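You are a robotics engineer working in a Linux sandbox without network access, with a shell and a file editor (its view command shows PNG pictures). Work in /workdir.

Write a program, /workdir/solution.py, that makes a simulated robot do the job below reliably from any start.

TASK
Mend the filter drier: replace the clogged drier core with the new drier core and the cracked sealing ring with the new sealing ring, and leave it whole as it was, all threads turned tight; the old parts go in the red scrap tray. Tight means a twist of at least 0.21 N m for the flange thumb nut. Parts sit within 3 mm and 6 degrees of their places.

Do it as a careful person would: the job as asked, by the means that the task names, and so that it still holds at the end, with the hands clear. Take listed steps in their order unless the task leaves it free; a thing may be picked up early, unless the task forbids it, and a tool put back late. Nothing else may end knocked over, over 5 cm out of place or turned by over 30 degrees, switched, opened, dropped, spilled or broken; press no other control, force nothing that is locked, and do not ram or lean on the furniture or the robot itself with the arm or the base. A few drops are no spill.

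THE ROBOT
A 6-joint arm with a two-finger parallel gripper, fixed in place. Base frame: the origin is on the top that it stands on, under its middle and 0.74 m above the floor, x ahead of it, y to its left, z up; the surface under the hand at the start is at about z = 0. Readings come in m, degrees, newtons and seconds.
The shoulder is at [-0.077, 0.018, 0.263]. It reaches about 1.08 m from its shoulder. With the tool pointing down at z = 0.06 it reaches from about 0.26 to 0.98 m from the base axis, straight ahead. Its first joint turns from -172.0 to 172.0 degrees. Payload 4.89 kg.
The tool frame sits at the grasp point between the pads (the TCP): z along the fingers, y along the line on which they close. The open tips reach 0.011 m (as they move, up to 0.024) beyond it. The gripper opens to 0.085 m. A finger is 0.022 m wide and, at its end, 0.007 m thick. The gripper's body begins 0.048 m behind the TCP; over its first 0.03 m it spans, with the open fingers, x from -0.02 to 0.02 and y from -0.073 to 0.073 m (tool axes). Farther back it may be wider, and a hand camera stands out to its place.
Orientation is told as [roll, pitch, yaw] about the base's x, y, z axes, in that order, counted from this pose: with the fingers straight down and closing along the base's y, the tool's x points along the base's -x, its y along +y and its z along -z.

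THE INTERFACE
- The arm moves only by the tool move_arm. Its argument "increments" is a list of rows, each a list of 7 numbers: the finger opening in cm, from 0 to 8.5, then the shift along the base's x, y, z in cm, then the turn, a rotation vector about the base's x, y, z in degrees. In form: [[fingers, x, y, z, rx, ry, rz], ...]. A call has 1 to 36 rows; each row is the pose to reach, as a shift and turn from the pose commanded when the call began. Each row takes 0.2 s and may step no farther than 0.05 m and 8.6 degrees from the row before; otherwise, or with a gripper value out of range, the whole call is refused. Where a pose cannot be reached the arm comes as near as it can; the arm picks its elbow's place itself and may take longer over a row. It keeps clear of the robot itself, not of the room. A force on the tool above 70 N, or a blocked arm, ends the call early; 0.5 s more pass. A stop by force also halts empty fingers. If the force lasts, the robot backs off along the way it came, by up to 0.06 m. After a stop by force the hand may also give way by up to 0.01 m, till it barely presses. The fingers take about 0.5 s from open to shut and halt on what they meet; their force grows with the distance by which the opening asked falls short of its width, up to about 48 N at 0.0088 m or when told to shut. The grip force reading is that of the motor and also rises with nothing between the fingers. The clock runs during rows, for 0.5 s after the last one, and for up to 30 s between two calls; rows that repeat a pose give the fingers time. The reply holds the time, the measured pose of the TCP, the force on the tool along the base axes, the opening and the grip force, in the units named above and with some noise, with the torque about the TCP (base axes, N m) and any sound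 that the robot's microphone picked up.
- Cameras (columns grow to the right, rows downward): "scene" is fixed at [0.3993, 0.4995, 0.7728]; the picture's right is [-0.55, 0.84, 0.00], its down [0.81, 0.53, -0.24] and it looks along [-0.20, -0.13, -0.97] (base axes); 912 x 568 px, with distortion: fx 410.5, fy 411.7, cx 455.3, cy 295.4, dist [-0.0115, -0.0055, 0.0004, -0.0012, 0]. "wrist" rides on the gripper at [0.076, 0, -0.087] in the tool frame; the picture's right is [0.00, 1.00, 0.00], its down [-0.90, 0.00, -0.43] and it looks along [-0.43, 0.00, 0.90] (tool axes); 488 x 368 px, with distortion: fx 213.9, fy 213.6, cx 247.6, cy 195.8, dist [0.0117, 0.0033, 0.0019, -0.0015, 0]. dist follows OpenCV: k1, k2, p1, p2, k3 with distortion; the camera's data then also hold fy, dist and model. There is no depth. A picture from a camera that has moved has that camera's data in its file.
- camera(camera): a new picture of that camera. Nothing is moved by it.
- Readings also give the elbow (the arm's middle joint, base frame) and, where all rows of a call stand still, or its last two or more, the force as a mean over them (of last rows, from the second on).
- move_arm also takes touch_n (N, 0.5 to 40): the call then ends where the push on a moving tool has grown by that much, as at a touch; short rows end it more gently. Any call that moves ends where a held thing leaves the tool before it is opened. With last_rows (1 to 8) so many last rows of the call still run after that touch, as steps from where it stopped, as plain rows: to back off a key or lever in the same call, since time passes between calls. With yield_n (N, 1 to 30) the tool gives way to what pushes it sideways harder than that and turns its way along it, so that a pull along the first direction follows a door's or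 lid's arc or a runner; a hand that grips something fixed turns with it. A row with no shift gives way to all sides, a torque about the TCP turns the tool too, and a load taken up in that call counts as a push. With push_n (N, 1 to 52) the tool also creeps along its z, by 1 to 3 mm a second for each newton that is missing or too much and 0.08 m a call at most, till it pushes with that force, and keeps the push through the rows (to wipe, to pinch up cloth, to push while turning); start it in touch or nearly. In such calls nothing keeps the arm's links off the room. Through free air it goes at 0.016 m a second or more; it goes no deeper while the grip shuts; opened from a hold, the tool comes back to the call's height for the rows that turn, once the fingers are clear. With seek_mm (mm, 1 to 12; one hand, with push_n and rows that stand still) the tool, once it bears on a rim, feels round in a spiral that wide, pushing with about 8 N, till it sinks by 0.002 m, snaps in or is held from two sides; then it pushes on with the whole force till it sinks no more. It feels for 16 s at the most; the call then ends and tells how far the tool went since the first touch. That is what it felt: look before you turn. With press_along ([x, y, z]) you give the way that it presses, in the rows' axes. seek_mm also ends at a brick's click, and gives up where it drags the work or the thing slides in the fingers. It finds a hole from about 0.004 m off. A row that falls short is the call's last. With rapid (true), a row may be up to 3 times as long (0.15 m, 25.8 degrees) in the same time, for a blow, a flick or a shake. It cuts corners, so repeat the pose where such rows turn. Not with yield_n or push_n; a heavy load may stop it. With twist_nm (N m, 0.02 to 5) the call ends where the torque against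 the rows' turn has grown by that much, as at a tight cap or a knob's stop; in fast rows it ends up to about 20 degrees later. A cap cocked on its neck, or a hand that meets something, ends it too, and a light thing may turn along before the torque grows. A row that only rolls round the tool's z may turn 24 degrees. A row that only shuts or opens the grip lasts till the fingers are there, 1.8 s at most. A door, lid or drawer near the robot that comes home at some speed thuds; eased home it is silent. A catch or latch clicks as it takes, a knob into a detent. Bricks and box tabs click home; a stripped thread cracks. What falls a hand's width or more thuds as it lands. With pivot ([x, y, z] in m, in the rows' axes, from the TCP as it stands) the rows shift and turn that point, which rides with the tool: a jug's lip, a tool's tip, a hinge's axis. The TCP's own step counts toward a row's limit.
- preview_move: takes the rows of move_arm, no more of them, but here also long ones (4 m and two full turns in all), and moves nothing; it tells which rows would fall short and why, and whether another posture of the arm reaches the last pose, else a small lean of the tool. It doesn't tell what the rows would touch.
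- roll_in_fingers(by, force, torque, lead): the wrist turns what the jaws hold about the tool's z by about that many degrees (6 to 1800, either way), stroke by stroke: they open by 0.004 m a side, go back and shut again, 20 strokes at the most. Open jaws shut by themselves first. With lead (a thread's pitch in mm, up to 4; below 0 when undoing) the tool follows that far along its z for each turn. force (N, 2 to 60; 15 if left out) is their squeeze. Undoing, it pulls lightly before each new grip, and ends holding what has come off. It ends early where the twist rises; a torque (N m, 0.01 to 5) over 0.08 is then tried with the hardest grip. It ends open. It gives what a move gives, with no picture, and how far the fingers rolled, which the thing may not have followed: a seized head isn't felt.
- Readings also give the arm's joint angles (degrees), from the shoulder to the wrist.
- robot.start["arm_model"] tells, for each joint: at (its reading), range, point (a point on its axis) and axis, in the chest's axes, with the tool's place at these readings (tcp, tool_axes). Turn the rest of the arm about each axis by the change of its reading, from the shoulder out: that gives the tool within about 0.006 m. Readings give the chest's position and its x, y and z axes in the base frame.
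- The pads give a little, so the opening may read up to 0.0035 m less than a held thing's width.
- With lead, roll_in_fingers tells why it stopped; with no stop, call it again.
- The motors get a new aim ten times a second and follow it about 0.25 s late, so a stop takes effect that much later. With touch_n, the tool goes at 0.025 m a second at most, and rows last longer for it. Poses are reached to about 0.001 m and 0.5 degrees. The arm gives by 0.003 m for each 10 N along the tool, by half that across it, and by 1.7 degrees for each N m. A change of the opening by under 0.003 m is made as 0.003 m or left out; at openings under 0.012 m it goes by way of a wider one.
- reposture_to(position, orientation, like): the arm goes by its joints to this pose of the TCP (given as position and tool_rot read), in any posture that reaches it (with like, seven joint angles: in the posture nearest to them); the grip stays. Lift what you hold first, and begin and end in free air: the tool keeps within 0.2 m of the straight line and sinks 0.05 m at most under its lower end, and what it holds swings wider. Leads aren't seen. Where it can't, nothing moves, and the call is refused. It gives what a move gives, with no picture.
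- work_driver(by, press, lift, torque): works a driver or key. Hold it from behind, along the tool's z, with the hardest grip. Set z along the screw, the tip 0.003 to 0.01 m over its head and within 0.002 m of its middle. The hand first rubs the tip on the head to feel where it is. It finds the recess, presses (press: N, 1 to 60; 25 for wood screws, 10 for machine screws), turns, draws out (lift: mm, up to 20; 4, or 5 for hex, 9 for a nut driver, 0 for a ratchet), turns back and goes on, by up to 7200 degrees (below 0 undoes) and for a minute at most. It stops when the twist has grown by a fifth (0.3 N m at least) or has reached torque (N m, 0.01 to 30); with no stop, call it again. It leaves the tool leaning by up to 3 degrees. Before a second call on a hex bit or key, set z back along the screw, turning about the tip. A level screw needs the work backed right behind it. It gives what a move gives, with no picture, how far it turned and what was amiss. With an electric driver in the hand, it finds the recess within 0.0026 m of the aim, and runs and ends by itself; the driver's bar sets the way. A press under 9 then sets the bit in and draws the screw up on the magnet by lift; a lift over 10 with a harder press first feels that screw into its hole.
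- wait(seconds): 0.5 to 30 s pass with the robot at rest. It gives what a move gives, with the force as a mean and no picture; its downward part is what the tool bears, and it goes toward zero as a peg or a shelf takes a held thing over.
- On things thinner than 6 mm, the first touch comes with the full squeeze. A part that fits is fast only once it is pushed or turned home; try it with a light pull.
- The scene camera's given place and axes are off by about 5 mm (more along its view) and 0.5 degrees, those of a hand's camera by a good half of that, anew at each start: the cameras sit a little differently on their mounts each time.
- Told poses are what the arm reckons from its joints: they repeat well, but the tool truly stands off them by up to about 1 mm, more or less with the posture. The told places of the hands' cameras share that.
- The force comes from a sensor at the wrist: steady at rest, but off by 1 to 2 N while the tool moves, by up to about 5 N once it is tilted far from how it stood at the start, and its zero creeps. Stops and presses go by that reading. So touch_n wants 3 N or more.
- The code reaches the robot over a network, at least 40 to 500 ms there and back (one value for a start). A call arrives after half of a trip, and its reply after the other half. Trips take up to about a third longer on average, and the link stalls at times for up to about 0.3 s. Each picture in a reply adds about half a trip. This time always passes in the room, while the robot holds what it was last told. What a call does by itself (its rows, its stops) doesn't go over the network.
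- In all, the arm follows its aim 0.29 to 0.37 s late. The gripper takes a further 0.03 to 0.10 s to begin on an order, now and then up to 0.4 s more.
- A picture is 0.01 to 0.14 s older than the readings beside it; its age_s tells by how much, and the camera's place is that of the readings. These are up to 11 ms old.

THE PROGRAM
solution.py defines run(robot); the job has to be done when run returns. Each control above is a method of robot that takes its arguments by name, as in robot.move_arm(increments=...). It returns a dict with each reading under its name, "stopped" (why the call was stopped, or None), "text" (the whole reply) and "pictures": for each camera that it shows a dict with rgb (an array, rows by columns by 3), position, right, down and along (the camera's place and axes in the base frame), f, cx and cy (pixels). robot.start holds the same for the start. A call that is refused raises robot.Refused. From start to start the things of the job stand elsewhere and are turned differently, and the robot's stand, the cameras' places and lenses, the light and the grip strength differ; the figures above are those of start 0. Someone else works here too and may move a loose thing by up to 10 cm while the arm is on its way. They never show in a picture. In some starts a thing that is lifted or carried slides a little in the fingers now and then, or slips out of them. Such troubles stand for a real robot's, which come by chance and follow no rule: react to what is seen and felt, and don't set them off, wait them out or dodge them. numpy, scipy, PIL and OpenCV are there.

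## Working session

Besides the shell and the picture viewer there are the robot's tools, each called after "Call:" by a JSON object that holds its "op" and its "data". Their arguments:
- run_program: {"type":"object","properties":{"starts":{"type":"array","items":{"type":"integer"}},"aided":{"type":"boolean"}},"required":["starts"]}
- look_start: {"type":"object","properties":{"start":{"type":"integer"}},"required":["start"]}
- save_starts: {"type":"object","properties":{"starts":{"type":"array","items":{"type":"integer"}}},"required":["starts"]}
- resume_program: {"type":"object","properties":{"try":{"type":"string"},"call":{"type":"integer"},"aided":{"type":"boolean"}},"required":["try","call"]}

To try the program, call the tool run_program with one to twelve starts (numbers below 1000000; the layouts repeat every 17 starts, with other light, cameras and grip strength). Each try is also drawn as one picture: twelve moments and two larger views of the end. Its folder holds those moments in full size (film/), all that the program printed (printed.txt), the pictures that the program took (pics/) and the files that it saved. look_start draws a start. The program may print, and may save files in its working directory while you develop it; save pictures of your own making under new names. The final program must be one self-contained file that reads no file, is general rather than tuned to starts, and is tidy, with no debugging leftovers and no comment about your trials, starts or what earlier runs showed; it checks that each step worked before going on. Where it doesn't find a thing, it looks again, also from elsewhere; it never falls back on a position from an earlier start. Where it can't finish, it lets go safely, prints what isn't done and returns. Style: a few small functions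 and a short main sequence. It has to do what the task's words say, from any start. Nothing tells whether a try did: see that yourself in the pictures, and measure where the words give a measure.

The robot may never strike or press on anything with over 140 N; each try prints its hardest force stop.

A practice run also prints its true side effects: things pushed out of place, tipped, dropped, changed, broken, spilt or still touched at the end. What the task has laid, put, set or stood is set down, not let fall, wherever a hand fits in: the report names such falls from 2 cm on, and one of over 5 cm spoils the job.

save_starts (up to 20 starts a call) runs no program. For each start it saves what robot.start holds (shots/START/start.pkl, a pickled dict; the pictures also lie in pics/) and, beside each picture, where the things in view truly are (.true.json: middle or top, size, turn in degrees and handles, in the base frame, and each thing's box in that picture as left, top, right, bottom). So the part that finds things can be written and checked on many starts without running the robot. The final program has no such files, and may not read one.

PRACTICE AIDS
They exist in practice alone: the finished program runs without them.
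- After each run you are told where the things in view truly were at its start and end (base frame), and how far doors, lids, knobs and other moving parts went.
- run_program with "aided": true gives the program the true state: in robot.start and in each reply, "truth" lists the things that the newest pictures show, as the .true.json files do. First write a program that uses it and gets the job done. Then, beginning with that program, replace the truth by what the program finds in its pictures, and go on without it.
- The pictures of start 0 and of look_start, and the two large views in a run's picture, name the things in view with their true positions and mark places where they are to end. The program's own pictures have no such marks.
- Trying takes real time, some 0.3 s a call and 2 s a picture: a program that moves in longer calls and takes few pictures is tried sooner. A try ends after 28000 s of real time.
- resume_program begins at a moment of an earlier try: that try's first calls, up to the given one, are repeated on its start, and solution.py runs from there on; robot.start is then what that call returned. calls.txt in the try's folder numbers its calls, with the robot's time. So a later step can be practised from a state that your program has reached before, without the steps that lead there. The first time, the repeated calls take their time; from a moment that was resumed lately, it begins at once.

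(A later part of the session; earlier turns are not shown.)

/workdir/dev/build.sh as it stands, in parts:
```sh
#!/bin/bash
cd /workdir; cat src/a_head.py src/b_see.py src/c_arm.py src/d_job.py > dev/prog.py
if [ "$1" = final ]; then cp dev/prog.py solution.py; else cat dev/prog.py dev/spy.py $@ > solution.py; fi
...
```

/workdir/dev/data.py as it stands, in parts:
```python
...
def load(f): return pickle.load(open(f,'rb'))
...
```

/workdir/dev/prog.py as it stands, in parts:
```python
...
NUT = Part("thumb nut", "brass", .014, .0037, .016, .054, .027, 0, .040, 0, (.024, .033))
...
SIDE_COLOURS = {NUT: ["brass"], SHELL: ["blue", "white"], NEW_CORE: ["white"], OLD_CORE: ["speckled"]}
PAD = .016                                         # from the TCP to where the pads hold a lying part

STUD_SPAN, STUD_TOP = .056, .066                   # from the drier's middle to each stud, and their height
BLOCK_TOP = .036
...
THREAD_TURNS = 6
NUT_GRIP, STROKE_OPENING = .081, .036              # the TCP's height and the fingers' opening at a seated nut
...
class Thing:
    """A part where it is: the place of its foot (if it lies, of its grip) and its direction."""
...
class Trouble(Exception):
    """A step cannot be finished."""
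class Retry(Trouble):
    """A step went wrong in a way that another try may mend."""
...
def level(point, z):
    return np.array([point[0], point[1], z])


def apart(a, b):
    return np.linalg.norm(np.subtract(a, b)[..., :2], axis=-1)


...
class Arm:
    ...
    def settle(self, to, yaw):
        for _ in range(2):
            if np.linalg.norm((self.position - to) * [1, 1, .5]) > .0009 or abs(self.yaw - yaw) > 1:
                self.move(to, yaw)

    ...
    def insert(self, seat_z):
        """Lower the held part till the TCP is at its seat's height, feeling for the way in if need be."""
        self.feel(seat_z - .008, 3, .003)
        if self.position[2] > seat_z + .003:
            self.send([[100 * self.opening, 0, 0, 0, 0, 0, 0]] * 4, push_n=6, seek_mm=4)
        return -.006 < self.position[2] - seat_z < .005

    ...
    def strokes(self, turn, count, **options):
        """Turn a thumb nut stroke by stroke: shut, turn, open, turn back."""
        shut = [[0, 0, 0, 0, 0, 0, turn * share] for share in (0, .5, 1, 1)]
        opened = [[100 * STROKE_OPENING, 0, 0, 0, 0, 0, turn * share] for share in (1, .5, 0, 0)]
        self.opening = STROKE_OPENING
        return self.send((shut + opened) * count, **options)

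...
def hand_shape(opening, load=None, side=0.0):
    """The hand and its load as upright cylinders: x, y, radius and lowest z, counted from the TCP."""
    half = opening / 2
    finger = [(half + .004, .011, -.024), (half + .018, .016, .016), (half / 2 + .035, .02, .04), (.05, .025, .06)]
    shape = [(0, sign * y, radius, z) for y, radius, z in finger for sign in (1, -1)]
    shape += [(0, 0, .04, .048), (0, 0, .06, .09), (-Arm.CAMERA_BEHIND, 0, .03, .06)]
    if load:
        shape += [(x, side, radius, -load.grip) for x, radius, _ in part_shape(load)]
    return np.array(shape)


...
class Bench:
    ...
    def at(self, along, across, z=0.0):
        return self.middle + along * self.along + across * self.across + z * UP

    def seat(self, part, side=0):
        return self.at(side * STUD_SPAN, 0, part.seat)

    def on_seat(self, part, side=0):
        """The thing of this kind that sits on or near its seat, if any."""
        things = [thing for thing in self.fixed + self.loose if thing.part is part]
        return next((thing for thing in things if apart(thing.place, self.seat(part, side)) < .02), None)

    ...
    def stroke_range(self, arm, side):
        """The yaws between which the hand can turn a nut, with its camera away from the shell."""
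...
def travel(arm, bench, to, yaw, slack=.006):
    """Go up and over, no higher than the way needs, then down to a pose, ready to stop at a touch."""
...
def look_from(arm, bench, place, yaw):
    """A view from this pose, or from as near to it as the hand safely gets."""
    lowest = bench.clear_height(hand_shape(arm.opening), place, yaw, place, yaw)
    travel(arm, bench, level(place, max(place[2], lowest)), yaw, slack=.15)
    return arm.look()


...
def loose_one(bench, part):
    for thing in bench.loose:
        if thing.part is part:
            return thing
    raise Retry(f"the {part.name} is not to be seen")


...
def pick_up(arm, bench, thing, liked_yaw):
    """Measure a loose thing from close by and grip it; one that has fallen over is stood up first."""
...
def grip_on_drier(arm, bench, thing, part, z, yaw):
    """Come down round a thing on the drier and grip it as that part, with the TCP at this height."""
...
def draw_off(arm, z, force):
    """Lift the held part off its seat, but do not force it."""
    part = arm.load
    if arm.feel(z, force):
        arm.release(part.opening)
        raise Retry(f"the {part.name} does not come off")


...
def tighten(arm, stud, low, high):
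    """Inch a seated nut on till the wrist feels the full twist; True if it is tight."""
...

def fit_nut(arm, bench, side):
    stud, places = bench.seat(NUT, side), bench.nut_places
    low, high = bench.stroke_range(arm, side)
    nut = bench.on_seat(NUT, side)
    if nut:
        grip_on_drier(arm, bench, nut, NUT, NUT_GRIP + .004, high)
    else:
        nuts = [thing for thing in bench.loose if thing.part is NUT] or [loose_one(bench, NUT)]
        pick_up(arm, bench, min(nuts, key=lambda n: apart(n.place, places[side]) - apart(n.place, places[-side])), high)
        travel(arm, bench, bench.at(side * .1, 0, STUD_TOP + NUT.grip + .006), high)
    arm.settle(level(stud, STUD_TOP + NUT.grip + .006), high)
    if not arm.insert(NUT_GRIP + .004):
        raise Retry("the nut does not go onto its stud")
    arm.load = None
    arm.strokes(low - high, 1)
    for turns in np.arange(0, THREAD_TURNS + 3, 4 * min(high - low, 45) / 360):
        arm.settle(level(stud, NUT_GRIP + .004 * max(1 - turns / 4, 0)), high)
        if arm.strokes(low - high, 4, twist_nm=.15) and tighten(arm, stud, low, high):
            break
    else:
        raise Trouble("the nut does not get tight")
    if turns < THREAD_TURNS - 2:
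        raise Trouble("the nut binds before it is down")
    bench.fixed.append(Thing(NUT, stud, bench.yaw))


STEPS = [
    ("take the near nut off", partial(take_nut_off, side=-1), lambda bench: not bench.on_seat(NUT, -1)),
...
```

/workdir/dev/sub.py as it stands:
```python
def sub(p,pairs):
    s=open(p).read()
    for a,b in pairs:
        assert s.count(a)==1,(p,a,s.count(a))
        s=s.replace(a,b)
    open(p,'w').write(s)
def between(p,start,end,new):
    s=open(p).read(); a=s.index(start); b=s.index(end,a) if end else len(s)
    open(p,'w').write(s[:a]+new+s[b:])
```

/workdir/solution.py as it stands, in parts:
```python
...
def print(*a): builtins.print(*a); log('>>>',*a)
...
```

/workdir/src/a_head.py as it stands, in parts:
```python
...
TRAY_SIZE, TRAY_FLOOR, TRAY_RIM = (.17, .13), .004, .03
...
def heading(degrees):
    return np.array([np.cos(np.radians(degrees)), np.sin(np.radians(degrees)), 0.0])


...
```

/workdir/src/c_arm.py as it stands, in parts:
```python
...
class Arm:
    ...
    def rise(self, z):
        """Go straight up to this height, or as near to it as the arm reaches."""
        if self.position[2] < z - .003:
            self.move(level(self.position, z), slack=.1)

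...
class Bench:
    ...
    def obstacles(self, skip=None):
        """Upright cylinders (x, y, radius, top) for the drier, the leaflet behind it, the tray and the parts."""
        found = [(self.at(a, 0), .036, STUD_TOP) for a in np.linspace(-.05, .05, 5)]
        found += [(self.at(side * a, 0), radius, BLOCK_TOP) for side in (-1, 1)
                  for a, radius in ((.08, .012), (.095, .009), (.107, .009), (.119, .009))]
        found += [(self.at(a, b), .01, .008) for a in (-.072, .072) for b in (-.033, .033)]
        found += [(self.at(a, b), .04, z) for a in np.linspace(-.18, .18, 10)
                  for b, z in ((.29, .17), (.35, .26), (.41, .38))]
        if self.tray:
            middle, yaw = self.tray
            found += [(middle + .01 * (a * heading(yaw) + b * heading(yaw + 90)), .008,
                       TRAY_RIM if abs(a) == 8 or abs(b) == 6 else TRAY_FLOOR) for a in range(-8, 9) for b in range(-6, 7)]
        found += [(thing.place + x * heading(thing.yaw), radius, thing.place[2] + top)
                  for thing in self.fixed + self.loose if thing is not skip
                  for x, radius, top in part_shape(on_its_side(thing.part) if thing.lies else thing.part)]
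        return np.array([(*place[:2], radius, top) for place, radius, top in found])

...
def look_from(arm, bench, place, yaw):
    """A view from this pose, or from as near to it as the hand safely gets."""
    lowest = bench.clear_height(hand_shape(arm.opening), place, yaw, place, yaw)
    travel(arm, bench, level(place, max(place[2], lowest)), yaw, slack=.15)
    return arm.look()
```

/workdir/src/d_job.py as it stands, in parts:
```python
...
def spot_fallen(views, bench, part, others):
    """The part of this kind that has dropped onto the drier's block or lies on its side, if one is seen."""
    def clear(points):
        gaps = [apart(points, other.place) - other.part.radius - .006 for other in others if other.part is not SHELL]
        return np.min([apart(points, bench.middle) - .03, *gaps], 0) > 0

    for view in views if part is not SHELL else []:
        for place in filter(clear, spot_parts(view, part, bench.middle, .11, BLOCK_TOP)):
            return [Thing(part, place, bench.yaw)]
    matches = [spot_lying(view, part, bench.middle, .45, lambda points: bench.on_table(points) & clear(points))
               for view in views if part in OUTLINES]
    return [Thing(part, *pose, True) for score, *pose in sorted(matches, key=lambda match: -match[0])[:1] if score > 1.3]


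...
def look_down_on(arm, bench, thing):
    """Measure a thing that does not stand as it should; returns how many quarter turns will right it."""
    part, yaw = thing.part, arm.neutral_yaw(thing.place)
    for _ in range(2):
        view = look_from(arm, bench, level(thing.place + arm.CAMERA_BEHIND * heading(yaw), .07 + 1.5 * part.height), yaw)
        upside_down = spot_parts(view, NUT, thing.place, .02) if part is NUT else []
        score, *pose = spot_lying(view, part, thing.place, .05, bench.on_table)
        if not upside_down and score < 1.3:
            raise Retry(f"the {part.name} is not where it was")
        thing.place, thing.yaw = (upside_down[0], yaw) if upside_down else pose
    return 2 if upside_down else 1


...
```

```bash
cd /workdir && sed -n 378,402p runs/035_start233/log.txt | cut -c1-330; echo; sed -n '/^384 /,/^432 /p' runs/035_start232/log.txt | cut -c1-180
```

```text
   seen [('thumb nut', [293, 421, 0], '')] tray [168. 796.   0.] 90 missing []
=== step tighten the near nut call 350
351 fit_nut/pick_up/fingers t1039 [168.7, 699.7, 330.2] 180 F [-1, 0, 0] Tz 0.01 w40.0 f0  
352 fit_nut/pick_up/look_closer/travel/move t1042 [293.2, 420.6, 200.3] 113 F [-1, 1, 0] Tz 0.0 w40.0 f0  
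353 fit_nut/pick_up/look_closer/travel/move t1047 [291.9, 421.3, 91.0] 113 F [-1, 0, 1] Tz 0.01 w40.0 f0  
354 SHOT fit_nut/pick_up/look_closer
355 fit_nut/pick_up/stand_up/look_down_on/travel/move t1050 [346.1, 475.4, 93.6] 46 F [-1, 0, 0] Tz -0.02 w40.0 f0  
356 SHOT fit_nut/pick_up/stand_up/look_down_on
357 fit_nut/pick_up/stand_up/look_down_on/travel/move t1051 [344.7, 467.0, 94.8] 46 F [-1, 1, 0] Tz 0.0 w40.0 f0  
358 SHOT fit_nut/pick_up/stand_up/look_down_on
359 fit_nut/pick_up/stand_up/fingers t1053 [344.6, 467.0, 94.5] 46 F [-1, 1, 0] Tz 0.01 w57.3 f0  
360 fit_nut/pick_up/stand_up/travel/move t1055 [292.6, 412.9, 94.5] 90 F [0, 1, 0] Tz 0.0 w57.3 f0  
361 fit_nut/pick_up/stand_up/travel/move t1057 [292.2, 412.8, 67.7] 90 F [-1, 1, 0] Tz 0.01 w57.3 f0 [('nut', [-3, 0, -54], 90)] 
362 fit_nut/pick_up/stand_up/grip/feel t1060 [292.2, 412.8, 30.4] 90 F [-1, 0, 0] Tz 0.01 w57.3 f0 [('nut', [-3, 0, -16], 90)] 
363 fit_nut/pick_up/stand_up/grip/fingers t1061 [292.4, 412.9, 30.6] 90 F [-1, 0, 0] Tz 0.02 w27.6 f38 [('nut', [-3, 0, -17], 90)] 
364 fit_nut/pick_up/stand_up/draw_off/feel t1063 [292.4, 413.0, 60.4] 90 F [-1, 0, 0] Tz -0.01 w27.6 f38 [('nut', [-3, -1, -16], 90)] 
365 fit_nut/pick_up/stand_up/travel/move t1066 [440.5, 340.7, 60.3] 28 F [-1, 1, -1] Tz 0.0 w27.6 f38 [('nut', [-3, 0, -16], 90)] 
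366 fit_nut/pick_up/stand_up/travel/move t1067 [440.2, 341.5, 48.1] 28 F [-1, 0, 0] Tz -0.01 w27.6 f38 [('nut', [-3, 0, -16], 90)] 
367 fit_nut/pick_up/stand_up/set_down/feel t1070 [440.6, 341.7, 30.5] 28 F [0, 1, 0] Tz 0.01 w27.6 f38 [('nut', [-3, 0, -16], 90)] ['stopped in row 9: the force on the tool passed its limit at 70 N (the readings are from af']
368 fit_nut/pick_up/stand_up/set_down/release/fingers t1071 [440.5, 341.6, 30.5] 28 F [0, 1, 0] Tz 0.02 w56.8 f0 [('nut', [-3, 0, -16], 90)] 
369 fit_nut/pick_up/stand_up/set_down/move t1072 [440.1, 341.3, 78.4] 28 F [-1, 1, 0] Tz -0.01 w56.8 f0  
370 fit_nut/pick_up/stand_up/quarter_turn/fingers t1073 [441.2, 341.5, 78.0] 28 F [-1, 0, 0] Tz 0.0 w51.5 f0  
371 fit_nut/pick_up/stand_up/quarter_turn/move t1074 [440.0, 341.3, 89.8] 28 F [-1, 0, 0] Tz -0.01 w51.5 f0  
372 fit_nut/pick_up/stand_up/quarter_turn/move t1077 [451.6, 347.2, 84.8] 28 F [-3, 0, 2] Tz 0.25 w51.5 f0  
373 fit_nut/pick_up/stand_up/quarter_turn/grip/feel t1080 [451.5, 347.0, 24.2] 27 F [-3, 0, 2] Tz 0.23 w51.5 f0 [('nut', [-2, 0, -18], 90)] 

384 fit_nut/pick_up/stand_up/grip/feel t990 [832.4, -225.1, 27.4] -26 F [0, 0, 1] Tz 0.01 w56.1 f0  
385 fit_nut/pick_up/stand_up/grip/fingers t992 [832.4, -225.2, 27.7] -26 F [0, 1, 1] Tz 0.01 w27.9 f44 [('nut', [2, 0, -20], 180)] 
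386 fit_nut/pick_up/stand_up/draw_off/feel t994 [832.1, -225.4, 57.3] -26 F [1, 1, 0] Tz 0.0 w27.9 f45 [('nut', [2, 0, -19], 180)] 
387 fit_nut/pick_up/stand_up/travel/rise/move t996 [832.6, -225.2, 134.8] -26 F [1, 0, -1] Tz 0.0 w27.9 f45 [('nut', [2, -1, -20], 180)] 
388 fit_nut/pick_up/stand_up/travel/move t999 [381.8, -367.7, 134.2] -64 F [1, 0, -1] Tz -0.01 w27.9 f45 [('nut', [3, 0, -19], 180)] 
389 fit_nut/pick_up/stand_up/travel/move t1003 [383.0, -368.3, 45.2] -64 F [0, 1, 0] Tz 0.01 w27.9 f44 [('nut', [2, 0, -19], 180)] 
390 fit_nut/pick_up/stand_up/set_down/feel t1006 [383.0, -368.3, 27.5] -64 F [0, 0, 1] Tz 0.03 w27.9 f45 [('nut', [2, 0, -20], 180)] ['stopped in row 8: the force on the tool chang
391 fit_nut/pick_up/stand_up/set_down/release/fingers t1007 [383.0, -368.3, 27.4] -64 F [0, 0, 1] Tz 0.02 w56.1 f0 [('nut', [2, 0, -19], 180)] 
392 fit_nut/pick_up/stand_up/set_down/move t1008 [383.0, -368.0, 66.5] -64 F [0, 1, 0] Tz 0.01 w56.1 f0 [('nut', [2, 0, -58], 180)] 
393 fit_nut/pick_up/stand_up/quarter_turn/fingers t1009 [383.1, -368.0, 66.2] -64 F [0, 0, 0] Tz 0.0 w52.0 f0 [('nut', [2, 0, -58], 180)] 
394 fit_nut/pick_up/stand_up/quarter_turn/move t1010 [382.7, -367.7, 89.9] -64 F [0, 0, 0] Tz -0.01 w52.0 f0  
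395 fit_nut/pick_up/stand_up/quarter_turn/move t1012 [387.3, -378.7, 84.8] -64 F [0, 1, 0] Tz 0.07 w52.0 f0  
396 fit_nut/pick_up/stand_up/quarter_turn/grip/feel t1016 [387.5, -379.3, 23.6] -64 F [0, 2, 1] Tz 0.11 w52.0 f0 [('nut', [6, 1, -18], 180)] 
397 fit_nut/pick_up/stand_up/quarter_turn/grip/fingers t1017 [387.5, -379.5, 24.0] -64 F [-1, 2, 2] Tz 0.13 w27.5 f45 [('nut', [6, 0, -18], 180)] 
398 fit_nut/pick_up/stand_up/quarter_turn/move t1018 [388.5, -378.4, 35.8] -64 F [0, 2, 0] Tz 0.12 w27.5 f44 [('nut', [6, 0, -17], 180)] 
399 fit_nut/pick_up/stand_up/quarter_turn/move t1020 [382.4, -367.9, 42.1] -64 F [0, 0, -1] Tz 0.01 w27.5 f45 [('nut', [6, 0, -18], 130)] 
400 fit_nut/pick_up/stand_up/quarter_turn/move t1022 [377.6, -359.4, 38.7] -64 F [-1, 0, 0] Tz 0.01 w27.5 f45 [('nut', [6, 0, -18], 95)] 
401 fit_nut/pick_up/stand_up/quarter_turn/feel t1024 [377.8, -359.3, 30.1] -64 F [0, 0, -1] Tz 0.0 w27.5 f45 [('nut', [6, -1, -18], 95)] ['out of reach, approached as far as the ar
402 fit_nut/pick_up/stand_up/quarter_turn/release/fingers t1026 [377.8, -359.3, 30.1] -64 F [0, 0, 0] Tz -0.01 w47.6 f0 [('nut', [-18, -2, -14], 0)] 
403 fit_nut/pick_up/stand_up/quarter_turn/move t1027 [377.7, -358.4, 64.9] -64 F [0, 0, 0] Tz -0.01 w47.6 f0 [('nut', [-38, -2, -43], 0)] 
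404 fit_nut/pick_up/stand_up/quarter_turn/move t1028 [378.0, -358.8, 65.3] -64 F [0, 0, 0] Tz 0.01 w47.9 f0 [('nut', [-7, -2, -57], 0)] 
405 fit_nut/pick_up/stand_up/quarter_turn/fingers t1030 [378.3, -359.2, 65.0] -64 F [0, 0, 0] Tz 0.01 w51.7 f0 [('nut', [-7, -2, -57], 0)] 
406 fit_nut/pick_up/stand_up/quarter_turn/move t1031 [385.1, -374.7, 90.4] -64 F [0, 0, 0] Tz 0.0 w51.7 f0  
407 fit_nut/pick_up/stand_up/quarter_turn/move t1033 [392.1, -386.7, 84.3] -64 F [0, 2, 0] Tz 0.14 w51.7 f0  
408 fit_nut/pick_up/stand_up/quarter_turn/grip/feel t1037 [391.9, -386.5, 24.3] -64 F [0, 2, 0] Tz 0.1 w51.7 f0  
409 fit_nut/pick_up/stand_up/quarter_turn/grip/fingers t1038 [392.0, -387.0, 24.2] -64 F [0, 1, 3] Tz 0.12 w0.0 f36  
>>> Trying again: the thumb nut was not gripped.
410 let_go/release/fingers t1040 [392.0, -387.0, 24.2] -64 F [0, 1, 3] Tz 0.13 w0.0 f36  
411 let_go/rise/move t1042 [391.5, -386.2, 199.3] -64 F [0, 0, 0] Tz 0.01 w0.0 f36  
412 let_go/fingers t1043 [391.5, -386.2, 200.1] -64 F [0, 0, 0] Tz 0.0 w60.5 f0  
413 survey/survey/travel/move t1046 [637.4, -197.2, 329.3] -135 F [0, 0, 0] Tz 0.01 w60.5 f0  
414 SHOT survey/survey
   seen [('thumb nut', [375, -352, 0], ''), ('thumb nut', [565, -84, 0], ''), ('clogged core', [827, -428, 0], '')] tray [ 797. -400.    0.] 135 missing []
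415 fit_nut/pick_up/fingers t1049 [637.0, -197.6, 329.3] -135 F [0, 0, 0] Tz 0.01 w40.5 f0  
416 fit_nut/pick_up/look_closer/travel/move t1053 [505.6, -275.1, 264.7] -19 F [0, 0, 0] Tz 0.03 w40.5 f0  
417 fit_nut/pick_up/look_closer/travel/move t1057 [374.9, -351.2, 200.3] 97 F [1, 0, 0] Tz 0.0 w40.5 f0  
418 fit_nut/pick_up/look_closer/travel/move t1062 [375.0, -352.5, 90.8] 97 F [0, 0, 0] Tz 0.03 w40.5 f0  
419 SHOT fit_nut/pick_up/look_closer
420 fit_nut/pick_up/travel/move t1064 [373.7, -351.8, 90.7] 97 F [1, 0, 0] Tz 0.0 w40.5 f0  
421 fit_nut/pick_up/travel/move t1066 [373.5, -350.8, 56.6] 97 F [1, 1, 0] Tz 0.03 w40.5 f0 [('nut', [-1, -1, -49], 0)] 
422 SHOT fit_nut/pick_up
423 fit_nut/pick_up/grip/feel t1068 [373.7, -351.2, 27.0] 97 F [1, 0, 0] Tz 0.02 w40.5 f0 [('nut', [-1, 0, -19], 0)] 
424 fit_nut/pick_up/grip/fingers t1070 [373.8, -351.2, 27.1] 97 F [1, 1, 0] Tz 0.01 w29.9 f44 [('nut', [-1, 0, -19], 0)] 
425 fit_nut/travel/rise/move t1071 [373.0, -351.2, 104.5] 97 F [0, 0, -1] Tz 0.01 w29.9 f45 [('nut', [-1, 0, -19], 0)] 
426 fit_nut/travel/move t1074 [685.3, -290.1, 104.7] 137 F [0, 1, -1] Tz 0.01 w29.9 f44 [('nut', [-1, 0, -19], 0)] 
427 fit_nut/travel/move t1076 [687.1, -287.2, 99.6] 137 F [0, 1, 0] Tz 0.01 w29.9 f44 [('nut', [-1, 0, -19], 0)] 
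428 fit_nut/settle/move t1077 [654.7, -258.3, 98.5] 137 F [1, 0, -1] Tz 0.0 w29.9 f45 [('nut', [-1, 0, -19], 0)] 
429 fit_nut/insert/feel t1079 [654.8, -258.4, 91.8] 137 F [0, 1, 0] Tz 0.02 w29.9 f45 [('nut', [-1, 0, -19], 0)] ['stopped in row 5: the force on the tool changed by as much as was
430 fit_nut/insert t1083 [653.8, -258.0, 84.9] 137 F [0, 2, 4] Tz 0.01 w29.9 f45 [('nut', [-2, 0, -19], 0)] ['the tool went since the first touch: [-0.0007, 0.0005, -0.0069]', 'sto
431 fit_nut/strokes t1085 [654.1, -257.9, 84.8] 137 F [0, 1, 0] Tz -0.01 w36.0 f0 [('nut', [-1, 0, -19], 0)] 
432 fit_nut/settle/move t1086 [654.1, -257.9, 84.7] 138 F [0, 1, 0] Tz 0.0 w36.0 f0 [('nut', [-1, 0, -19], 0)] 
```

```bash
cd /workdir && cat > /tmp/e.py <<'EOF'
import sys; sys.path.insert(0,'dev')
from sub import sub, between
sub('src/a_head.py',[("PAD = .016                                         # from the TCP to where the pads hold a lying part\n",
"PAD = .016                                         # from the TCP to where the pads hold a lying part\nSLIDE = .015                                       # how far a carried part may slide down in the fingers\n")])
sub('src/c_arm.py',[("(x, side, radius, -load.grip) for","(x, side, radius, -load.grip - SLIDE) for"),
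("level(place, max(place[2], lowest)), yaw, slack=.15)","level(place, max(place[2], lowest)), yaw, slack=.3)")])
between('src/d_job.py',"def fit_nut(","STEPS = [",'''def start_nut(arm, bench, side, yaw):
    """Set a nut on its stud, unless one has landed there."""
    stud, nut, places = bench.seat(NUT, side), bench.on_seat(NUT, side), bench.nut_places
    above = level(stud, STUD_TOP + NUT.grip + .006)
    if nut:
        grip_on_drier(arm, bench, nut, NUT, NUT_GRIP + .004, yaw)
    else:
        nuts = [thing for thing in bench.loose if thing.part is NUT] or [loose_one(bench, NUT)]
        pick_up(arm, bench, min(nuts, key=lambda n: apart(n.place, places[side]) - apart(n.place, places[-side])), yaw)
        travel(arm, bench, bench.at(side * .1, 0, above[2]), yaw)
    if apart(arm.position, stud) > .004:
        draw_off(arm, above[2], 15)
        arm.settle(above, yaw)
    if not arm.insert(NUT_GRIP + .004):
        raise Retry("the nut does not go onto its stud")
    arm.load = None


def fit_nut(arm, bench, side):
    stud = bench.seat(NUT, side)
    low, high = bench.stroke_range(arm, side)
    start_nut(arm, bench, side, high)
    arm.strokes(low - high, 1)
    for turns in np.arange(0, THREAD_TURNS + 3, 4 * min(high - low, 45) / 360):
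        arm.settle(level(stud, NUT_GRIP + .004 * max(1 - turns / 4, 0)), high)
        if arm.strokes(low - high, 4, twist_nm=.15) and tighten(arm, stud, low, high):
            break
    else:
        raise Trouble("the nut does not get tight")
    if turns < THREAD_TURNS - 2:
        raise Trouble("the nut binds before it is down")
    bench.fixed.append(Thing(NUT, stud, bench.yaw))


''')
EOF
cat dev/sub.py; python3 /tmp/e.py && dev/build.sh && awk 'length>120{print FILENAME": "FNR": "length}' dev/prog.py; grep -n "STEPS = \[" -B4 -A2 dev/prog.py
```

```text
def sub(p,pairs):
    s=open(p).read()
    for a,b in pairs:
        assert s.count(a)==1,(p,a,s.count(a))
        s=s.replace(a,b)
    open(p,'w').write(s)
def between(p,start,end,new):
    s=open(p).read(); a=s.index(start); b=s.index(end,a) if end else len(s)
    open(p,'w').write(s[:a]+new+s[b:])
1100 dev/prog.py
dev/prog.py: 529: 123
dev/prog.py: 689: 121
dev/prog.py: 774: 121
1053-        raise Trouble("the nut binds before it is down")
1054-    bench.fixed.append(Thing(NUT, stud, bench.yaw))
1055-
1056-
1057:STEPS = [
1058-    ("take the near nut off", partial(take_nut_off, side=-1), lambda bench: not bench.on_seat(NUT, -1)),
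1059-    ("take the far nut off", partial(take_nut_off, side=1), lambda bench: not bench.on_seat(NUT, 1)),
```

```bash
cd /workdir && cat > /tmp/e.py <<'EOF'
import sys; sys.path.insert(0,'dev')
from sub import sub, between
sub('src/d_job.py',[("        draw_off(arm, above[2], 15)\n        arm.settle(above, yaw)","        arm.rise(above[2])\n        arm.settle(above, yaw)"),
("""    return [Thing(part, *pose, True) for score, *pose in sorted(matches, key=lambda match: -match[0])[:1] if score > 1.3]
""","""    score, *pose = max(matches, key=lambda match: match[0], default=[0])
    return [Thing(part, *pose, True)] if score > LYING_MATCH else []
"""),
("""        view = look_from(arm, bench, level(thing.place + arm.CAMERA_BEHIND * heading(yaw), .07 + 1.5 * part.height), yaw)
""","""        lookout = level(thing.place + arm.CAMERA_BEHIND * heading(yaw), .07 + 1.5 * part.height)
        view = look_from(arm, bench, lookout, yaw)
"""),
("and score < 1.3:","and score < LYING_MATCH:")])
sub('src/a_head.py',[("PAD = .016   ","LYING_MATCH = 1.3                                  # the least fit of an outline that counts, out of 2\nPAD = .016   ")])
sub('src/c_arm.py',[("""            found += [(middle + .01 * (a * heading(yaw) + b * heading(yaw + 90)), .008,
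                       TRAY_RIM if abs(a) == 8 or abs(b) == 6 else TRAY_FLOOR) for a in range(-8, 9) for b in range(-6, 7)]
""","""            found += [(middle + .01 * (a * heading(yaw) + b * heading(yaw + 90)), .008,
                       TRAY_RIM if abs(a) == 8 or abs(b) == 6 else TRAY_FLOOR)
                      for a in range(-8, 9) for b in range(-6, 7)]
""")])
EOF
python3 /tmp/e.py && dev/build.sh final && awk 'length>120{print FILENAME": "FNR": "length}' solution.py; grep -n "truth\|open(\|pickle" solution.py; python3 - <<'EOF'
import ast,re
s=open('/workdir/solution.py').read()
t=ast.parse(s)
names=set()
for n in ast.walk(t):
    if isinstance(n,(ast.FunctionDef,ast.ClassDef)): names.add(n.name)
for n in t.body:
    if isinstance(n,ast.Assign):
        for x in ast.walk(n.targets[0]):
            if isinstance(x,ast.Name): names.add(x.id)
    if isinstance(n,(ast.Import,ast.ImportFrom)):
        for a in n.names: names.add(a.asname or a.name)
print([n for n in names if len(re.findall(r'\b'+n+r'\b',s))<2])
EOF
```

```text
1104 dev/prog.py
['run']
```

Call:
{"op": "run_program", "data": {"starts": [300,301,302,303,304,305,306,307,308,309,310,311]}}

```text
start 300: the program ran to its end; ended at 981 s after 309 calls; force stops 0; side effects: none; picture: runs/036_start300/film.png
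truly, at the start (base frame, m): new drier core middle [0.449, 0.035, 0.038], turned -163.0 degrees; new sealing ring middle [0.517, -0.395, 0.004], turned 1.0 degrees; drier shell middle [0.615, -0.219, 0.103], turned -45.0 degrees; flange thumb nut middle [0.576, -0.179, 0.058], turned -45.0 degrees; flange thumb nut middle [0.655, -0.259, 0.058], turned -45.0 degrees; scrap top [0.799, -0.403, 0.004], turned -45.0 degrees; drier leaflet middle [0.872, 0.038, 0.243], turned -45.0 degrees
truly, at the end (base frame, m): drier shell middle [0.616, -0.219, 0.103], turned -44.0 degrees; flange thumb nut middle [0.576, -0.179, 0.058], turned 147.0 degrees; flange thumb nut middle [0.655, -0.259, 0.058], turned 80.0 degrees; clogged drier core middle [0.826, -0.429, 0.042], turned -45.0 degrees; cracked sealing ring middle [0.772, -0.376, 0.008], turned -45.0 degrees; scrap top [0.799, -0.403, 0.004], turned -45.0 degrees; drier leaflet middle [0.872, 0.038, 0.243], turned -45.0 degrees; red scrap tray middle [0.799, -0.403, 0.015], turned -45.0 degrees
Trying again: the new ring is not in its seat.
Done: the drier is mended and the old parts are in the scrap tray.

start 301: the program ran to its end; ended at 953 s after 315 calls; force stops 0; side effects: none; picture: runs/036_start301/film.png
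truly, at the start (base frame, m): new drier core middle [0.012, 0.477, 0.038], turned -160.0 degrees; new sealing ring middle [0.291, 0.524, 0.004], turned 2.0 degrees; drier shell middle [0.17, 0.54, 0.103], turned 90.0 degrees; flange thumb nut middle [0.17, 0.484, 0.058], turned 90.0 degrees; flange thumb nut middle [0.17, 0.596, 0.058], turned 90.0 degrees; scrap top [0.17, 0.8, 0.004], turned 90.0 degrees
truly, at the end (base frame, m): drier shell middle [0.171, 0.54, 0.103], turned 90.0 degrees; flange thumb nut middle [0.17, 0.484, 0.058], turned -46.0 degrees; flange thumb nut middle [0.17, 0.596, 0.058], turned -66.0 degrees; clogged drier core middle [0.171, 0.837, 0.042], turned 90.0 degrees; cracked sealing ring middle [0.169, 0.761, 0.008], turned 90.0 degrees; scrap top [0.17, 0.8, 0.004], turned 90.0 degrees; drier leaflet middle [-0.194, 0.54, 0.243], turned 90.0 degrees; red scrap tray middle [0.17, 0.8, 0.015], turned 90.0 degrees
Done: the drier is mended and the old parts are in the scrap tray.

start 302: the program ran to its end; ended at 1046 s after 284 calls; force stops 0; side effects: none; picture: runs/036_start302/film.png
truly, at the start (base frame, m): new drier core middle [0.271, -0.395, 0.038], turned -151.0 degrees; new sealing ring middle [0.111, -0.59, 0.004], turned 174.0 degrees; drier shell middle [0.28, -0.59, 0.103], turned -90.0 degrees; flange thumb nut middle [0.28, -0.534, 0.058], turned -90.0 degrees; flange thumb nut middle [0.28, -0.646, 0.058], turned -90.0 degrees; scrap top [0.28, -0.85, 0.004], turned -90.0 degrees; drier leaflet middle [0.644, -0.59, 0.243], turned -90.0 degrees
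truly, at the end (base frame, m): drier shell middle [0.28, -0.59, 0.103], turned -90.0 degrees; flange thumb nut middle [0.28, -0.534, 0.058], turned 59.0 degrees; flange thumb nut middle [0.28, -0.646, 0.058], turned 82.0 degrees; clogged drier core middle [0.282, -0.888, 0.042], turned -90.0 degrees; cracked sealing ring middle [0.282, -0.811, 0.008], turned -90.0 degrees; scrap top [0.28, -0.85, 0.004], turned -90.0 degrees; drier leaflet middle [0.644, -0.59, 0.243], turned -90.0 degrees; red scrap tray middle [0.28, -0.85, 0.015], turned -90.0 degrees
Done: the drier is mended and the old parts are in the scrap tray.

start 303: the program ran to its end; ended at 978 s after 294 calls; force stops 0; side effects: none; picture: runs/036_start303/film.png
truly, at the start (base frame, m): new drier core middle [0.266, 0.396, 0.038], turned 37.0 degrees; new sealing ring middle [0.169, 0.33, 0.004], turned -84.0 degrees; drier shell middle [0.17, 0.49, 0.103], turned 90.0 degrees; flange thumb nut middle [0.17, 0.434, 0.058], turned 90.0 degrees; flange thumb nut middle [0.17, 0.546, 0.058], turned 90.0 degrees; scrap top [0.17, 0.75, 0.004], turned 90.0 degrees
truly, at the end (base frame, m): drier shell middle [0.17, 0.491, 0.103], turned 90.0 degrees; flange thumb nut middle [0.17, 0.434, 0.058], turned -127.0 degrees; flange thumb nut middle [0.17, 0.546, 0.058], turned -109.0 degrees; clogged drier core middle [0.168, 0.786, 0.042], turned 90.0 degrees; cracked sealing ring middle [0.168, 0.711, 0.008], turned 90.0 degrees; scrap top [0.17, 0.75, 0.004], turned 90.0 degrees; red scrap tray middle [0.17, 0.75, 0.015], turned 90.0 degrees
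Trying again: the thumb nut slipped.
Done: the drier is mended and the old parts are in the scrap tray.

start 304: the program ran to its end; ended at 935 s after 295 calls; force stops 0; side effects: none; picture: runs/036_start304/film.png
truly, at the start (base frame, m): new drier core middle [0.354, 0.277, 0.038], turned 43.0 degrees; new sealing ring middle [0.269, 0.319, 0.004], turned 20.0 degrees; drier shell middle [0.502, 0.332, 0.103], turned 45.0 degrees; flange thumb nut middle [0.462, 0.293, 0.058], turned 45.0 degrees; flange thumb nut middle [0.542, 0.372, 0.058], turned 45.0 degrees; scrap top [0.686, 0.516, 0.004], turned 45.0 degrees; drier leaflet middle [0.245, 0.59, 0.243], turned 45.0 degrees
truly, at the end (base frame, m): drier shell middle [0.502, 0.332, 0.103], turned 45.0 degrees; flange thumb nut middle [0.462, 0.293, 0.058], turned -120.0 degrees; flange thumb nut middle [0.542, 0.372, 0.058], turned -107.0 degrees; clogged drier core middle [0.713, 0.54, 0.042], turned 45.0 degrees; cracked sealing ring middle [0.66, 0.49, 0.008], turned 45.0 degrees; scrap top [0.686, 0.516, 0.004], turned 45.0 degrees; drier leaflet middle [0.245, 0.59, 0.243], turned 45.0 degrees; red scrap tray middle [0.686, 0.516, 0.015], turned 45.0 degrees
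Trying again: the new ring slipped.
Done: the drier is mended and the old parts are in the scrap tray.

start 305: the program ran to its end; ended at 1002 s after 292 calls; force stops 0; side effects: none; picture: runs/036_start305/film.png
truly, at the start (base frame, m): new drier core middle [0.333, -0.414, 0.038], turned -4.0 degrees; new sealing ring middle [0.412, -0.725, 0.004], turned 127.0 degrees; drier shell middle [0.28, -0.59, 0.103], turned -90.0 degrees; flange thumb nut middle [0.28, -0.534, 0.058], turned -90.0 degrees; flange thumb nut middle [0.28, -0.646, 0.058], turned -90.0 degrees; scrap top [0.28, -0.85, 0.004], turned -90.0 degrees
truly, at the end (base frame, m): drier shell middle [0.279, -0.591, 0.103], turned -90.0 degrees; flange thumb nut middle [0.28, -0.534, 0.058], turned 152.0 degrees; flange thumb nut middle [0.28, -0.646, 0.058], turned 36.0 degrees; clogged drier core middle [0.279, -0.888, 0.042], turned -90.0 degrees; cracked sealing ring middle [0.278, -0.812, 0.008], turned -90.0 degrees; scrap top [0.28, -0.85, 0.004], turned -90.0 degrees; drier leaflet middle [0.643, -0.59, 0.243], turned -90.0 degrees; red scrap tray middle [0.28, -0.85, 0.015], turned -90.0 degrees
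Done: the drier is mended and the old parts are in the scrap tray.

start 306: the program ran to its end; ended at 7 s after 6 calls; force stops 4, the hardest at 103 N; side effects: none; picture: runs/036_start306/film.png
truly, at the start (base frame, m): new drier core middle [0.262, 0.361, 0.038], turned 111.0 degrees; new sealing ring middle [0.019, 0.611, 0.004], turned 176.0 degrees; drier shell middle [0.17, 0.59, 0.103], turned 90.0 degrees; flange thumb nut middle [0.17, 0.534, 0.058], turned 90.0 degrees; flange thumb nut middle [0.17, 0.646, 0.058], turned 90.0 degrees; scrap top [0.17, 0.85, 0.004], turned 90.0 degrees; drier leaflet middle [-0.194, 0.59, 0.243], turned 90.0 degrees
truly, at the end (base frame, m): new drier core middle [0.262, 0.361, 0.038], turned 111.0 degrees; new sealing ring middle [0.019, 0.611, 0.004], turned 176.0 degrees; drier shell middle [0.17, 0.59, 0.103], turned 90.0 degrees; flange thumb nut middle [0.17, 0.534, 0.058], turned 90.0 degrees; flange thumb nut middle [0.17, 0.646, 0.058], turned 90.0 degrees; scrap top [0.17, 0.85, 0.004], turned 90.0 degrees; drier leaflet middle [-0.194, 0.59, 0.243], turned 90.0 degrees
Not done (the hand did not get to [0.094 0.627 0.42 ]): take the near nut off, take the far nut off, take the shell off, scrap the clogged core, scrap the cracked ring, fit the new ring, fit the new core, fit the shell, tighten the far nut, tighten the near nut.

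start 307: the program ran to its end; ended at 7 s after 7 calls; force stops 5, the hardest at 109 N; side effects: none; picture: runs/036_start307/film.png
truly, at the start (base frame, m): new drier core middle [0.113, 0.394, 0.038], turned 25.0 degrees; new sealing ring middle [0.175, 0.665, 0.004], turned 100.0 degrees; drier shell middle [0.22, 0.54, 0.103], turned 90.0 degrees; flange thumb nut middle [0.22, 0.484, 0.058], turned 90.0 degrees; flange thumb nut middle [0.22, 0.596, 0.058], turned 90.0 degrees; scrap top [0.22, 0.8, 0.004], turned 90.0 degrees; drier leaflet middle [-0.144, 0.54, 0.243], turned 90.0 degrees
truly, at the end (base frame, m): new drier core middle [0.113, 0.394, 0.038], turned 25.0 degrees; new sealing ring middle [0.175, 0.665, 0.004], turned 100.0 degrees; drier shell middle [0.22, 0.54, 0.103], turned 90.0 degrees; flange thumb nut middle [0.22, 0.484, 0.058], turned 90.0 degrees; flange thumb nut middle [0.22, 0.596, 0.058], turned 90.0 degrees; scrap top [0.22, 0.8, 0.004], turned 90.0 degrees; drier leaflet middle [-0.144, 0.54, 0.243], turned 90.0 degrees
Not done (the hand did not get to [0.134 0.558 0.42 ]): take the near nut off, take the far nut off, take the shell off, scrap the clogged core, scrap the cracked ring, fit the new ring, fit the new core, fit the shell, tighten the far nut, tighten the near nut.

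start 308: the program ran to its end; ended at 929 s after 274 calls; force stops 0; side effects: none; picture: runs/036_start308/film.png
truly, at the start (base frame, m): new drier core middle [0.11, 0.72, 0.038], turned 1.0 degrees; new sealing ring middle [0.31, 0.449, 0.004], turned -85.0 degrees; drier shell middle [0.22, 0.59, 0.103], turned 90.0 degrees; flange thumb nut middle [0.22, 0.534, 0.058], turned 90.0 degrees; flange thumb nut middle [0.22, 0.646, 0.058], turned 90.0 degrees; scrap top [0.22, 0.85, 0.004], turned 90.0 degrees; drier leaflet middle [-0.144, 0.59, 0.243], turned 90.0 degrees
truly, at the end (base frame, m): drier shell middle [0.221, 0.59, 0.103], turned 90.0 degrees; flange thumb nut middle [0.22, 0.534, 0.058], turned -45.0 degrees; flange thumb nut middle [0.22, 0.646, 0.058], turned -68.0 degrees; clogged drier core middle [0.222, 0.887, 0.042], turned 90.0 degrees; cracked sealing ring middle [0.218, 0.813, 0.008], turned 90.0 degrees; scrap top [0.22, 0.85, 0.004], turned 90.0 degrees; drier leaflet middle [-0.144, 0.59, 0.243], turned 90.0 degrees; red scrap tray middle [0.22, 0.85, 0.015], turned 90.0 degrees
Done: the drier is mended and the old parts are in the scrap tray.

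start 309: the program ran to its end; ended at 966 s after 282 calls; force stops 0; side effects: none; picture: runs/036_start309/film.png
truly, at the start (base frame, m): new drier core middle [0.524, 0.031, 0.038], turned 130.0 degrees; new sealing ring middle [0.391, -0.194, 0.004], turned -51.0 degrees; drier shell middle [0.615, -0.219, 0.103], turned -45.0 degrees; flange thumb nut middle [0.576, -0.179, 0.058], turned -45.0 degrees; flange thumb nut middle [0.655, -0.259, 0.058], turned -45.0 degrees; scrap top [0.799, -0.403, 0.004], turned -45.0 degrees
truly, at the end (base frame, m): drier shell middle [0.616, -0.218, 0.103], turned -45.0 degrees; flange thumb nut middle [0.576, -0.179, 0.058], turned 117.0 degrees; flange thumb nut middle [0.655, -0.259, 0.058], turned 10.0 degrees; clogged drier core middle [0.827, -0.43, 0.042], turned -45.0 degrees; cracked sealing ring middle [0.773, -0.377, 0.008], turned -45.0 degrees; scrap top [0.799, -0.403, 0.004], turned -45.0 degrees; drier leaflet middle [0.872, 0.038, 0.243], turned -45.0 degrees; red scrap tray middle [0.799, -0.403, 0.015], turned -45.0 degrees
Done: the drier is mended and the old parts are in the scrap tray.

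start 310: the program ran to its end; ended at 1297 s after 444 calls; force stops 0; side effects: none; picture: runs/036_start310/film.png
truly, at the start (base frame, m): new drier core middle [0.558, -0.041, 0.038], turned 5.0 degrees; new sealing ring middle [0.541, -0.275, 0.004], turned 27.0 degrees; drier shell middle [0.615, -0.219, 0.103], turned -45.0 degrees; flange thumb nut middle [0.576, -0.179, 0.058], turned -45.0 degrees; flange thumb nut middle [0.655, -0.259, 0.058], turned -45.0 degrees; cracked sealing ring middle [0.615, -0.219, 0.04], turned -45.0 degrees; scrap top [0.799, -0.403, 0.004], turned -45.0 degrees
truly, at the end (base frame, m): new sealing ring middle [0.615, -0.219, 0.04], turned 32.0 degrees; drier shell middle [0.616, -0.219, 0.103], turned -45.0 degrees; flange thumb nut middle [0.576, -0.179, 0.058], turned 149.0 degrees; flange thumb nut middle [0.655, -0.259, 0.058], turned 102.0 degrees; clogged drier core middle [0.826, -0.428, 0.042], turned -45.0 degrees; cracked sealing ring middle [0.774, -0.375, 0.008], turned -45.0 degrees; scrap top [0.799, -0.403, 0.004], turned -45.0 degrees; drier leaflet middle [0.872, 0.038, 0.243], turned -45.0 degrees; red scrap tray middle [0.799, -0.403, 0.015], turned -45.0 degrees
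Trying again: the thumb nut has moved.
Trying again: the thumb nut had to be stood up.
Trying again: the thumb nut had to be stood up.
Done: the drier is mended and the old parts are in the scrap tray.

start 311: the program ran to its end; ended at 987 s after 285 calls; force stops 0; side effects: none; picture: runs/036_start311/film.png
truly, at the start (base frame, m): new drier core middle [0.245, 0.713, 0.038], turned 121.0 degrees; new sealing ring middle [0.357, 0.615, 0.004], turned 154.0 degrees; drier shell middle [0.17, 0.59, 0.103], turned 90.0 degrees; flange thumb nut middle [0.17, 0.534, 0.058], turned 90.0 degrees; flange thumb nut middle [0.17, 0.646, 0.058], turned 90.0 degrees; scrap top [0.17, 0.85, 0.004], turned 90.0 degrees
truly, at the end (base frame, m): drier shell middle [0.17, 0.589, 0.103], turned 90.0 degrees; flange thumb nut middle [0.17, 0.534, 0.058], turned -77.0 degrees; flange thumb nut middle [0.17, 0.646, 0.058], turned -63.0 degrees; clogged drier core middle [0.171, 0.889, 0.042], turned 90.0 degrees; cracked sealing ring middle [0.174, 0.811, 0.008], turned 89.0 degrees; scrap top [0.17, 0.85, 0.004], turned 90.0 degrees; drier leaflet middle [-0.194, 0.59, 0.243], turned 90.0 degrees; red scrap tray middle [0.17, 0.85, 0.015], turned 90.0 degrees
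Trying again: the new ring has moved.
Done: the drier is mended and the old parts are in the scrap tray.
```

```bash
cd /workdir && for s in 306 307; do echo == $s; ls runs/036_start$s runs/036_start$s/pics; cut -c1-600 runs/036_start$s/calls.txt; done
```

```text
== 306
runs/036_start306:
calls.txt
film
film.png
pics
printed.txt
solution.py

runs/036_start306/pics:
000_scene.json
000_scene.png
000_wrist.json
000_wrist.png
001_scene.json
001_scene.png
1 0.1 s camera
2 1.7 s move_arm
3 3.0 s move_arm
4 4.2 s move_arm
5 5.4 s move_arm
6 6.7 s move_arm
== 307
runs/036_start307:
calls.txt
film
film.png
pics
printed.txt
solution.py

runs/036_start307/pics:
000_scene.json
000_scene.png
000_wrist.json
000_wrist.png
001_scene.json
001_scene.png
1 0.1 s camera
2 1.2 s move_arm
3 2.4 s move_arm
4 3.4 s move_arm
5 4.3 s move_arm
6 5.4 s move_arm
7 6.6 s move_arm
```

View /workdir/runs/036_start306/film.png

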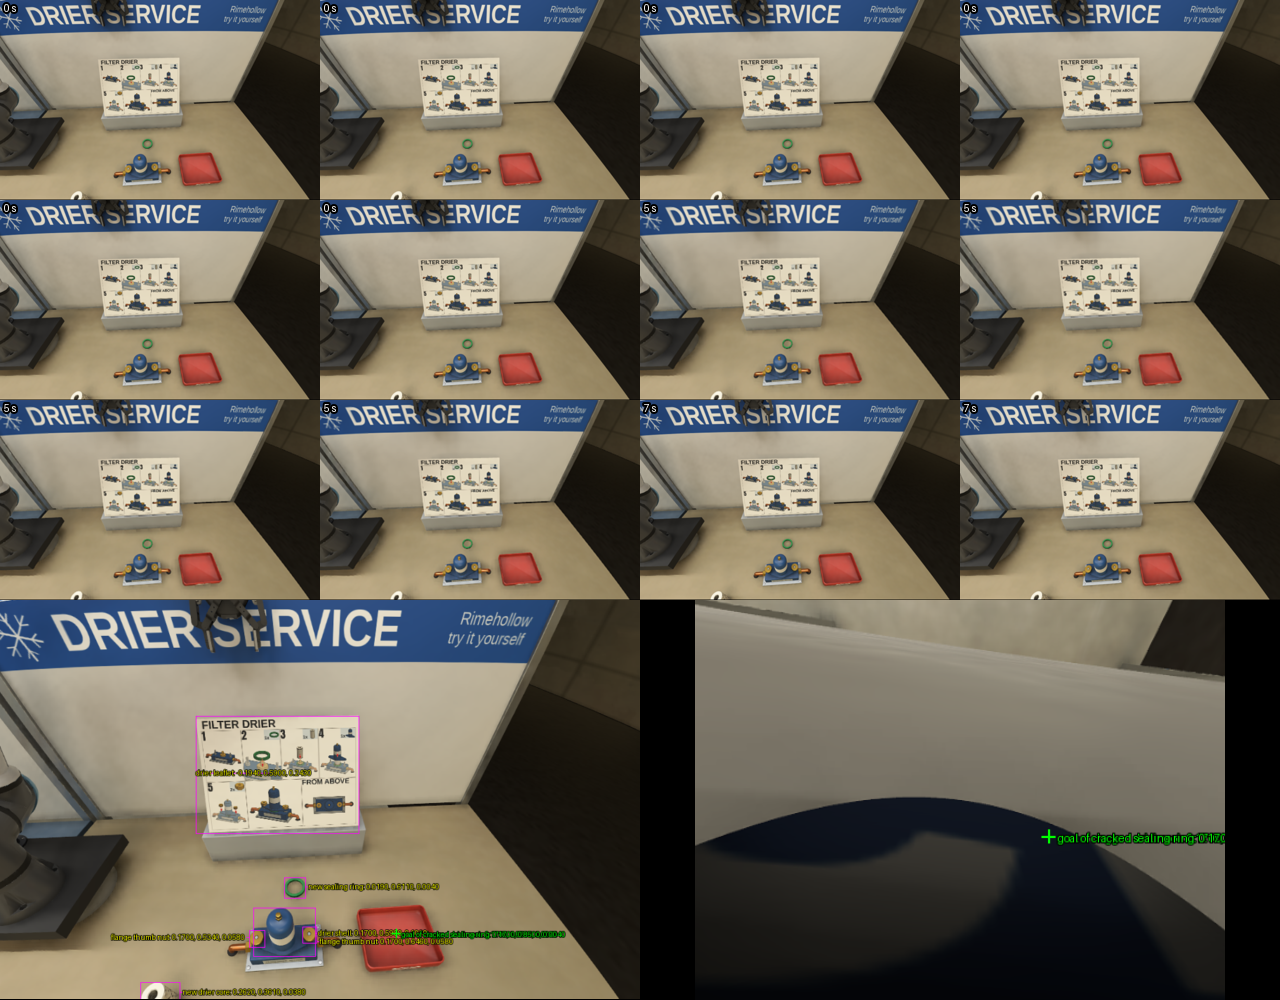

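Call:
{"op": "save_starts", "data": {"starts": [306,307]}}

```text
shots/306: start.pkl, pics/000_scene.true.json, pics/000_wrist.true.json
shots/307: start.pkl, pics/000_scene.true.json, pics/000_wrist.true.json
```

```bash
cd /workdir && python3 - <<'EOF'
import pickle,glob,numpy as np,os
rows=[]
for d in sorted(glob.glob('shots/*'),key=lambda d:int(os.path.basename(d))):
    s=pickle.load(open(d+'/start.pkl','rb')); n=int(os.path.basename(d))
    rows.append((n%17,n,np.round(s['position'],3).tolist(),s['tool_rot'],s['joint angles'],np.round(s['pictures']['scene']['position'],2).tolist(),s['contact_force']))
for r in sorted(rows):
    if r[0] in (0,1,2): print(r)
EOF
```

```text
(0, 0, [-0.003, 0.56, 0.385], [0.0, 0.0, 0.0], [82.7, 8.1, 0.0, 90.2, 98.3, 90.0, 82.7], [0.4, 0.5, 0.77], [0.2, -0.1, -0.1])
(0, 102, [-0.283, 0.484, 0.528], [0.0, 0.0, 0.0], [112.2, 13.1, 0.0, 63.2, 76.3, 90.0, 112.2], [0.4, 0.5, 0.61], [-0.2, -0.4, -0.2])
(0, 119, [0.308, 0.448, 0.347], [0.0, 0.0, 0.1], [45.8, 2.0, 0.0, 102.6, 104.5, 90.0, 45.7], [0.05, 0.65, 0.77], [0.2, 0.0, -0.1])
(0, 136, [-0.208, 0.501, 0.388], [0.1, 0.0, 0.0], [104.5, 8.7, 0.0, 89.2, 98.0, 90.0, 104.5], [0.4, 0.65, 0.77], [0.0, -0.1, -0.1])
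(0, 306, [-0.276, 0.488, 0.527], [0.0, 0.0, 0.0], [111.4, 13.0, 0.0, 63.4, 76.4, 90.0, 111.4], [0.4, 0.65, 0.61], [0.1, 0.0, -0.4])
(1, 1, [0.13, 0.471, 0.408], [0.0, 0.0, 0.0], [65.2, -4.4, 0.0, 99.9, 95.5, 90.0, 65.2], [0.4, 0.65, 0.77], [0.2, 0.2, 0.0])
(1, 103, [0.225, 0.494, 0.364], [0.0, 0.0, 0.0], [56.6, 2.6, 0.0, 99.4, 102.0, 90.0, 56.6], [0.05, 0.65, 0.77], [0.1, 0.1, 0.1])
(1, 120, [0.034, 0.511, 0.373], [0.0, 0.0, 0.0], [77.7, 1.2, 0.0, 99.5, 100.7, 90.0, 77.7], [0.22, 0.5, 0.77], [0.0, -0.3, 0.0])
(1, 137, [0.143, 0.532, 0.342], [0.0, 0.0, 0.0], [66.7, 5.8, 0.0, 99.3, 105.1, 90.0, 66.7], [0.4, 0.65, 0.77], [-0.1, 0.0, 0.0])
(1, 307, [-0.235, 0.513, 0.528], [0.0, 0.1, -0.1], [106.8, 12.9, 0.0, 63.4, 76.4, 90.0, 106.8], [0.22, 0.5, 0.77], [0.0, -0.1, -0.1])
(2, 2, [0.235, 0.58, 0.355], [0.1, 0.0, 0.0], [60.4, 14.6, 0.0, 86.9, 101.5, 90.0, 60.4], [0.4, 0.5, 0.61], [0.1, -0.1, 0.1])
(2, 104, [-0.159, 0.447, 0.354], [0.0, 0.0, 0.0], [100.5, -0.3, 0.0, 103.9, 103.7, 90.0, 100.5], [0.05, 0.65, 0.77], [0.0, -0.1, 0.2])
(2, 121, [0.426, 0.303, 0.384], [0.1, 0.0, 0.0], [23.2, -4.4, 0.0, 103.3, 99.0, 89.9, 23.2], [0.22, 0.5, 0.77], [0.0, 0.0, -0.1])
```

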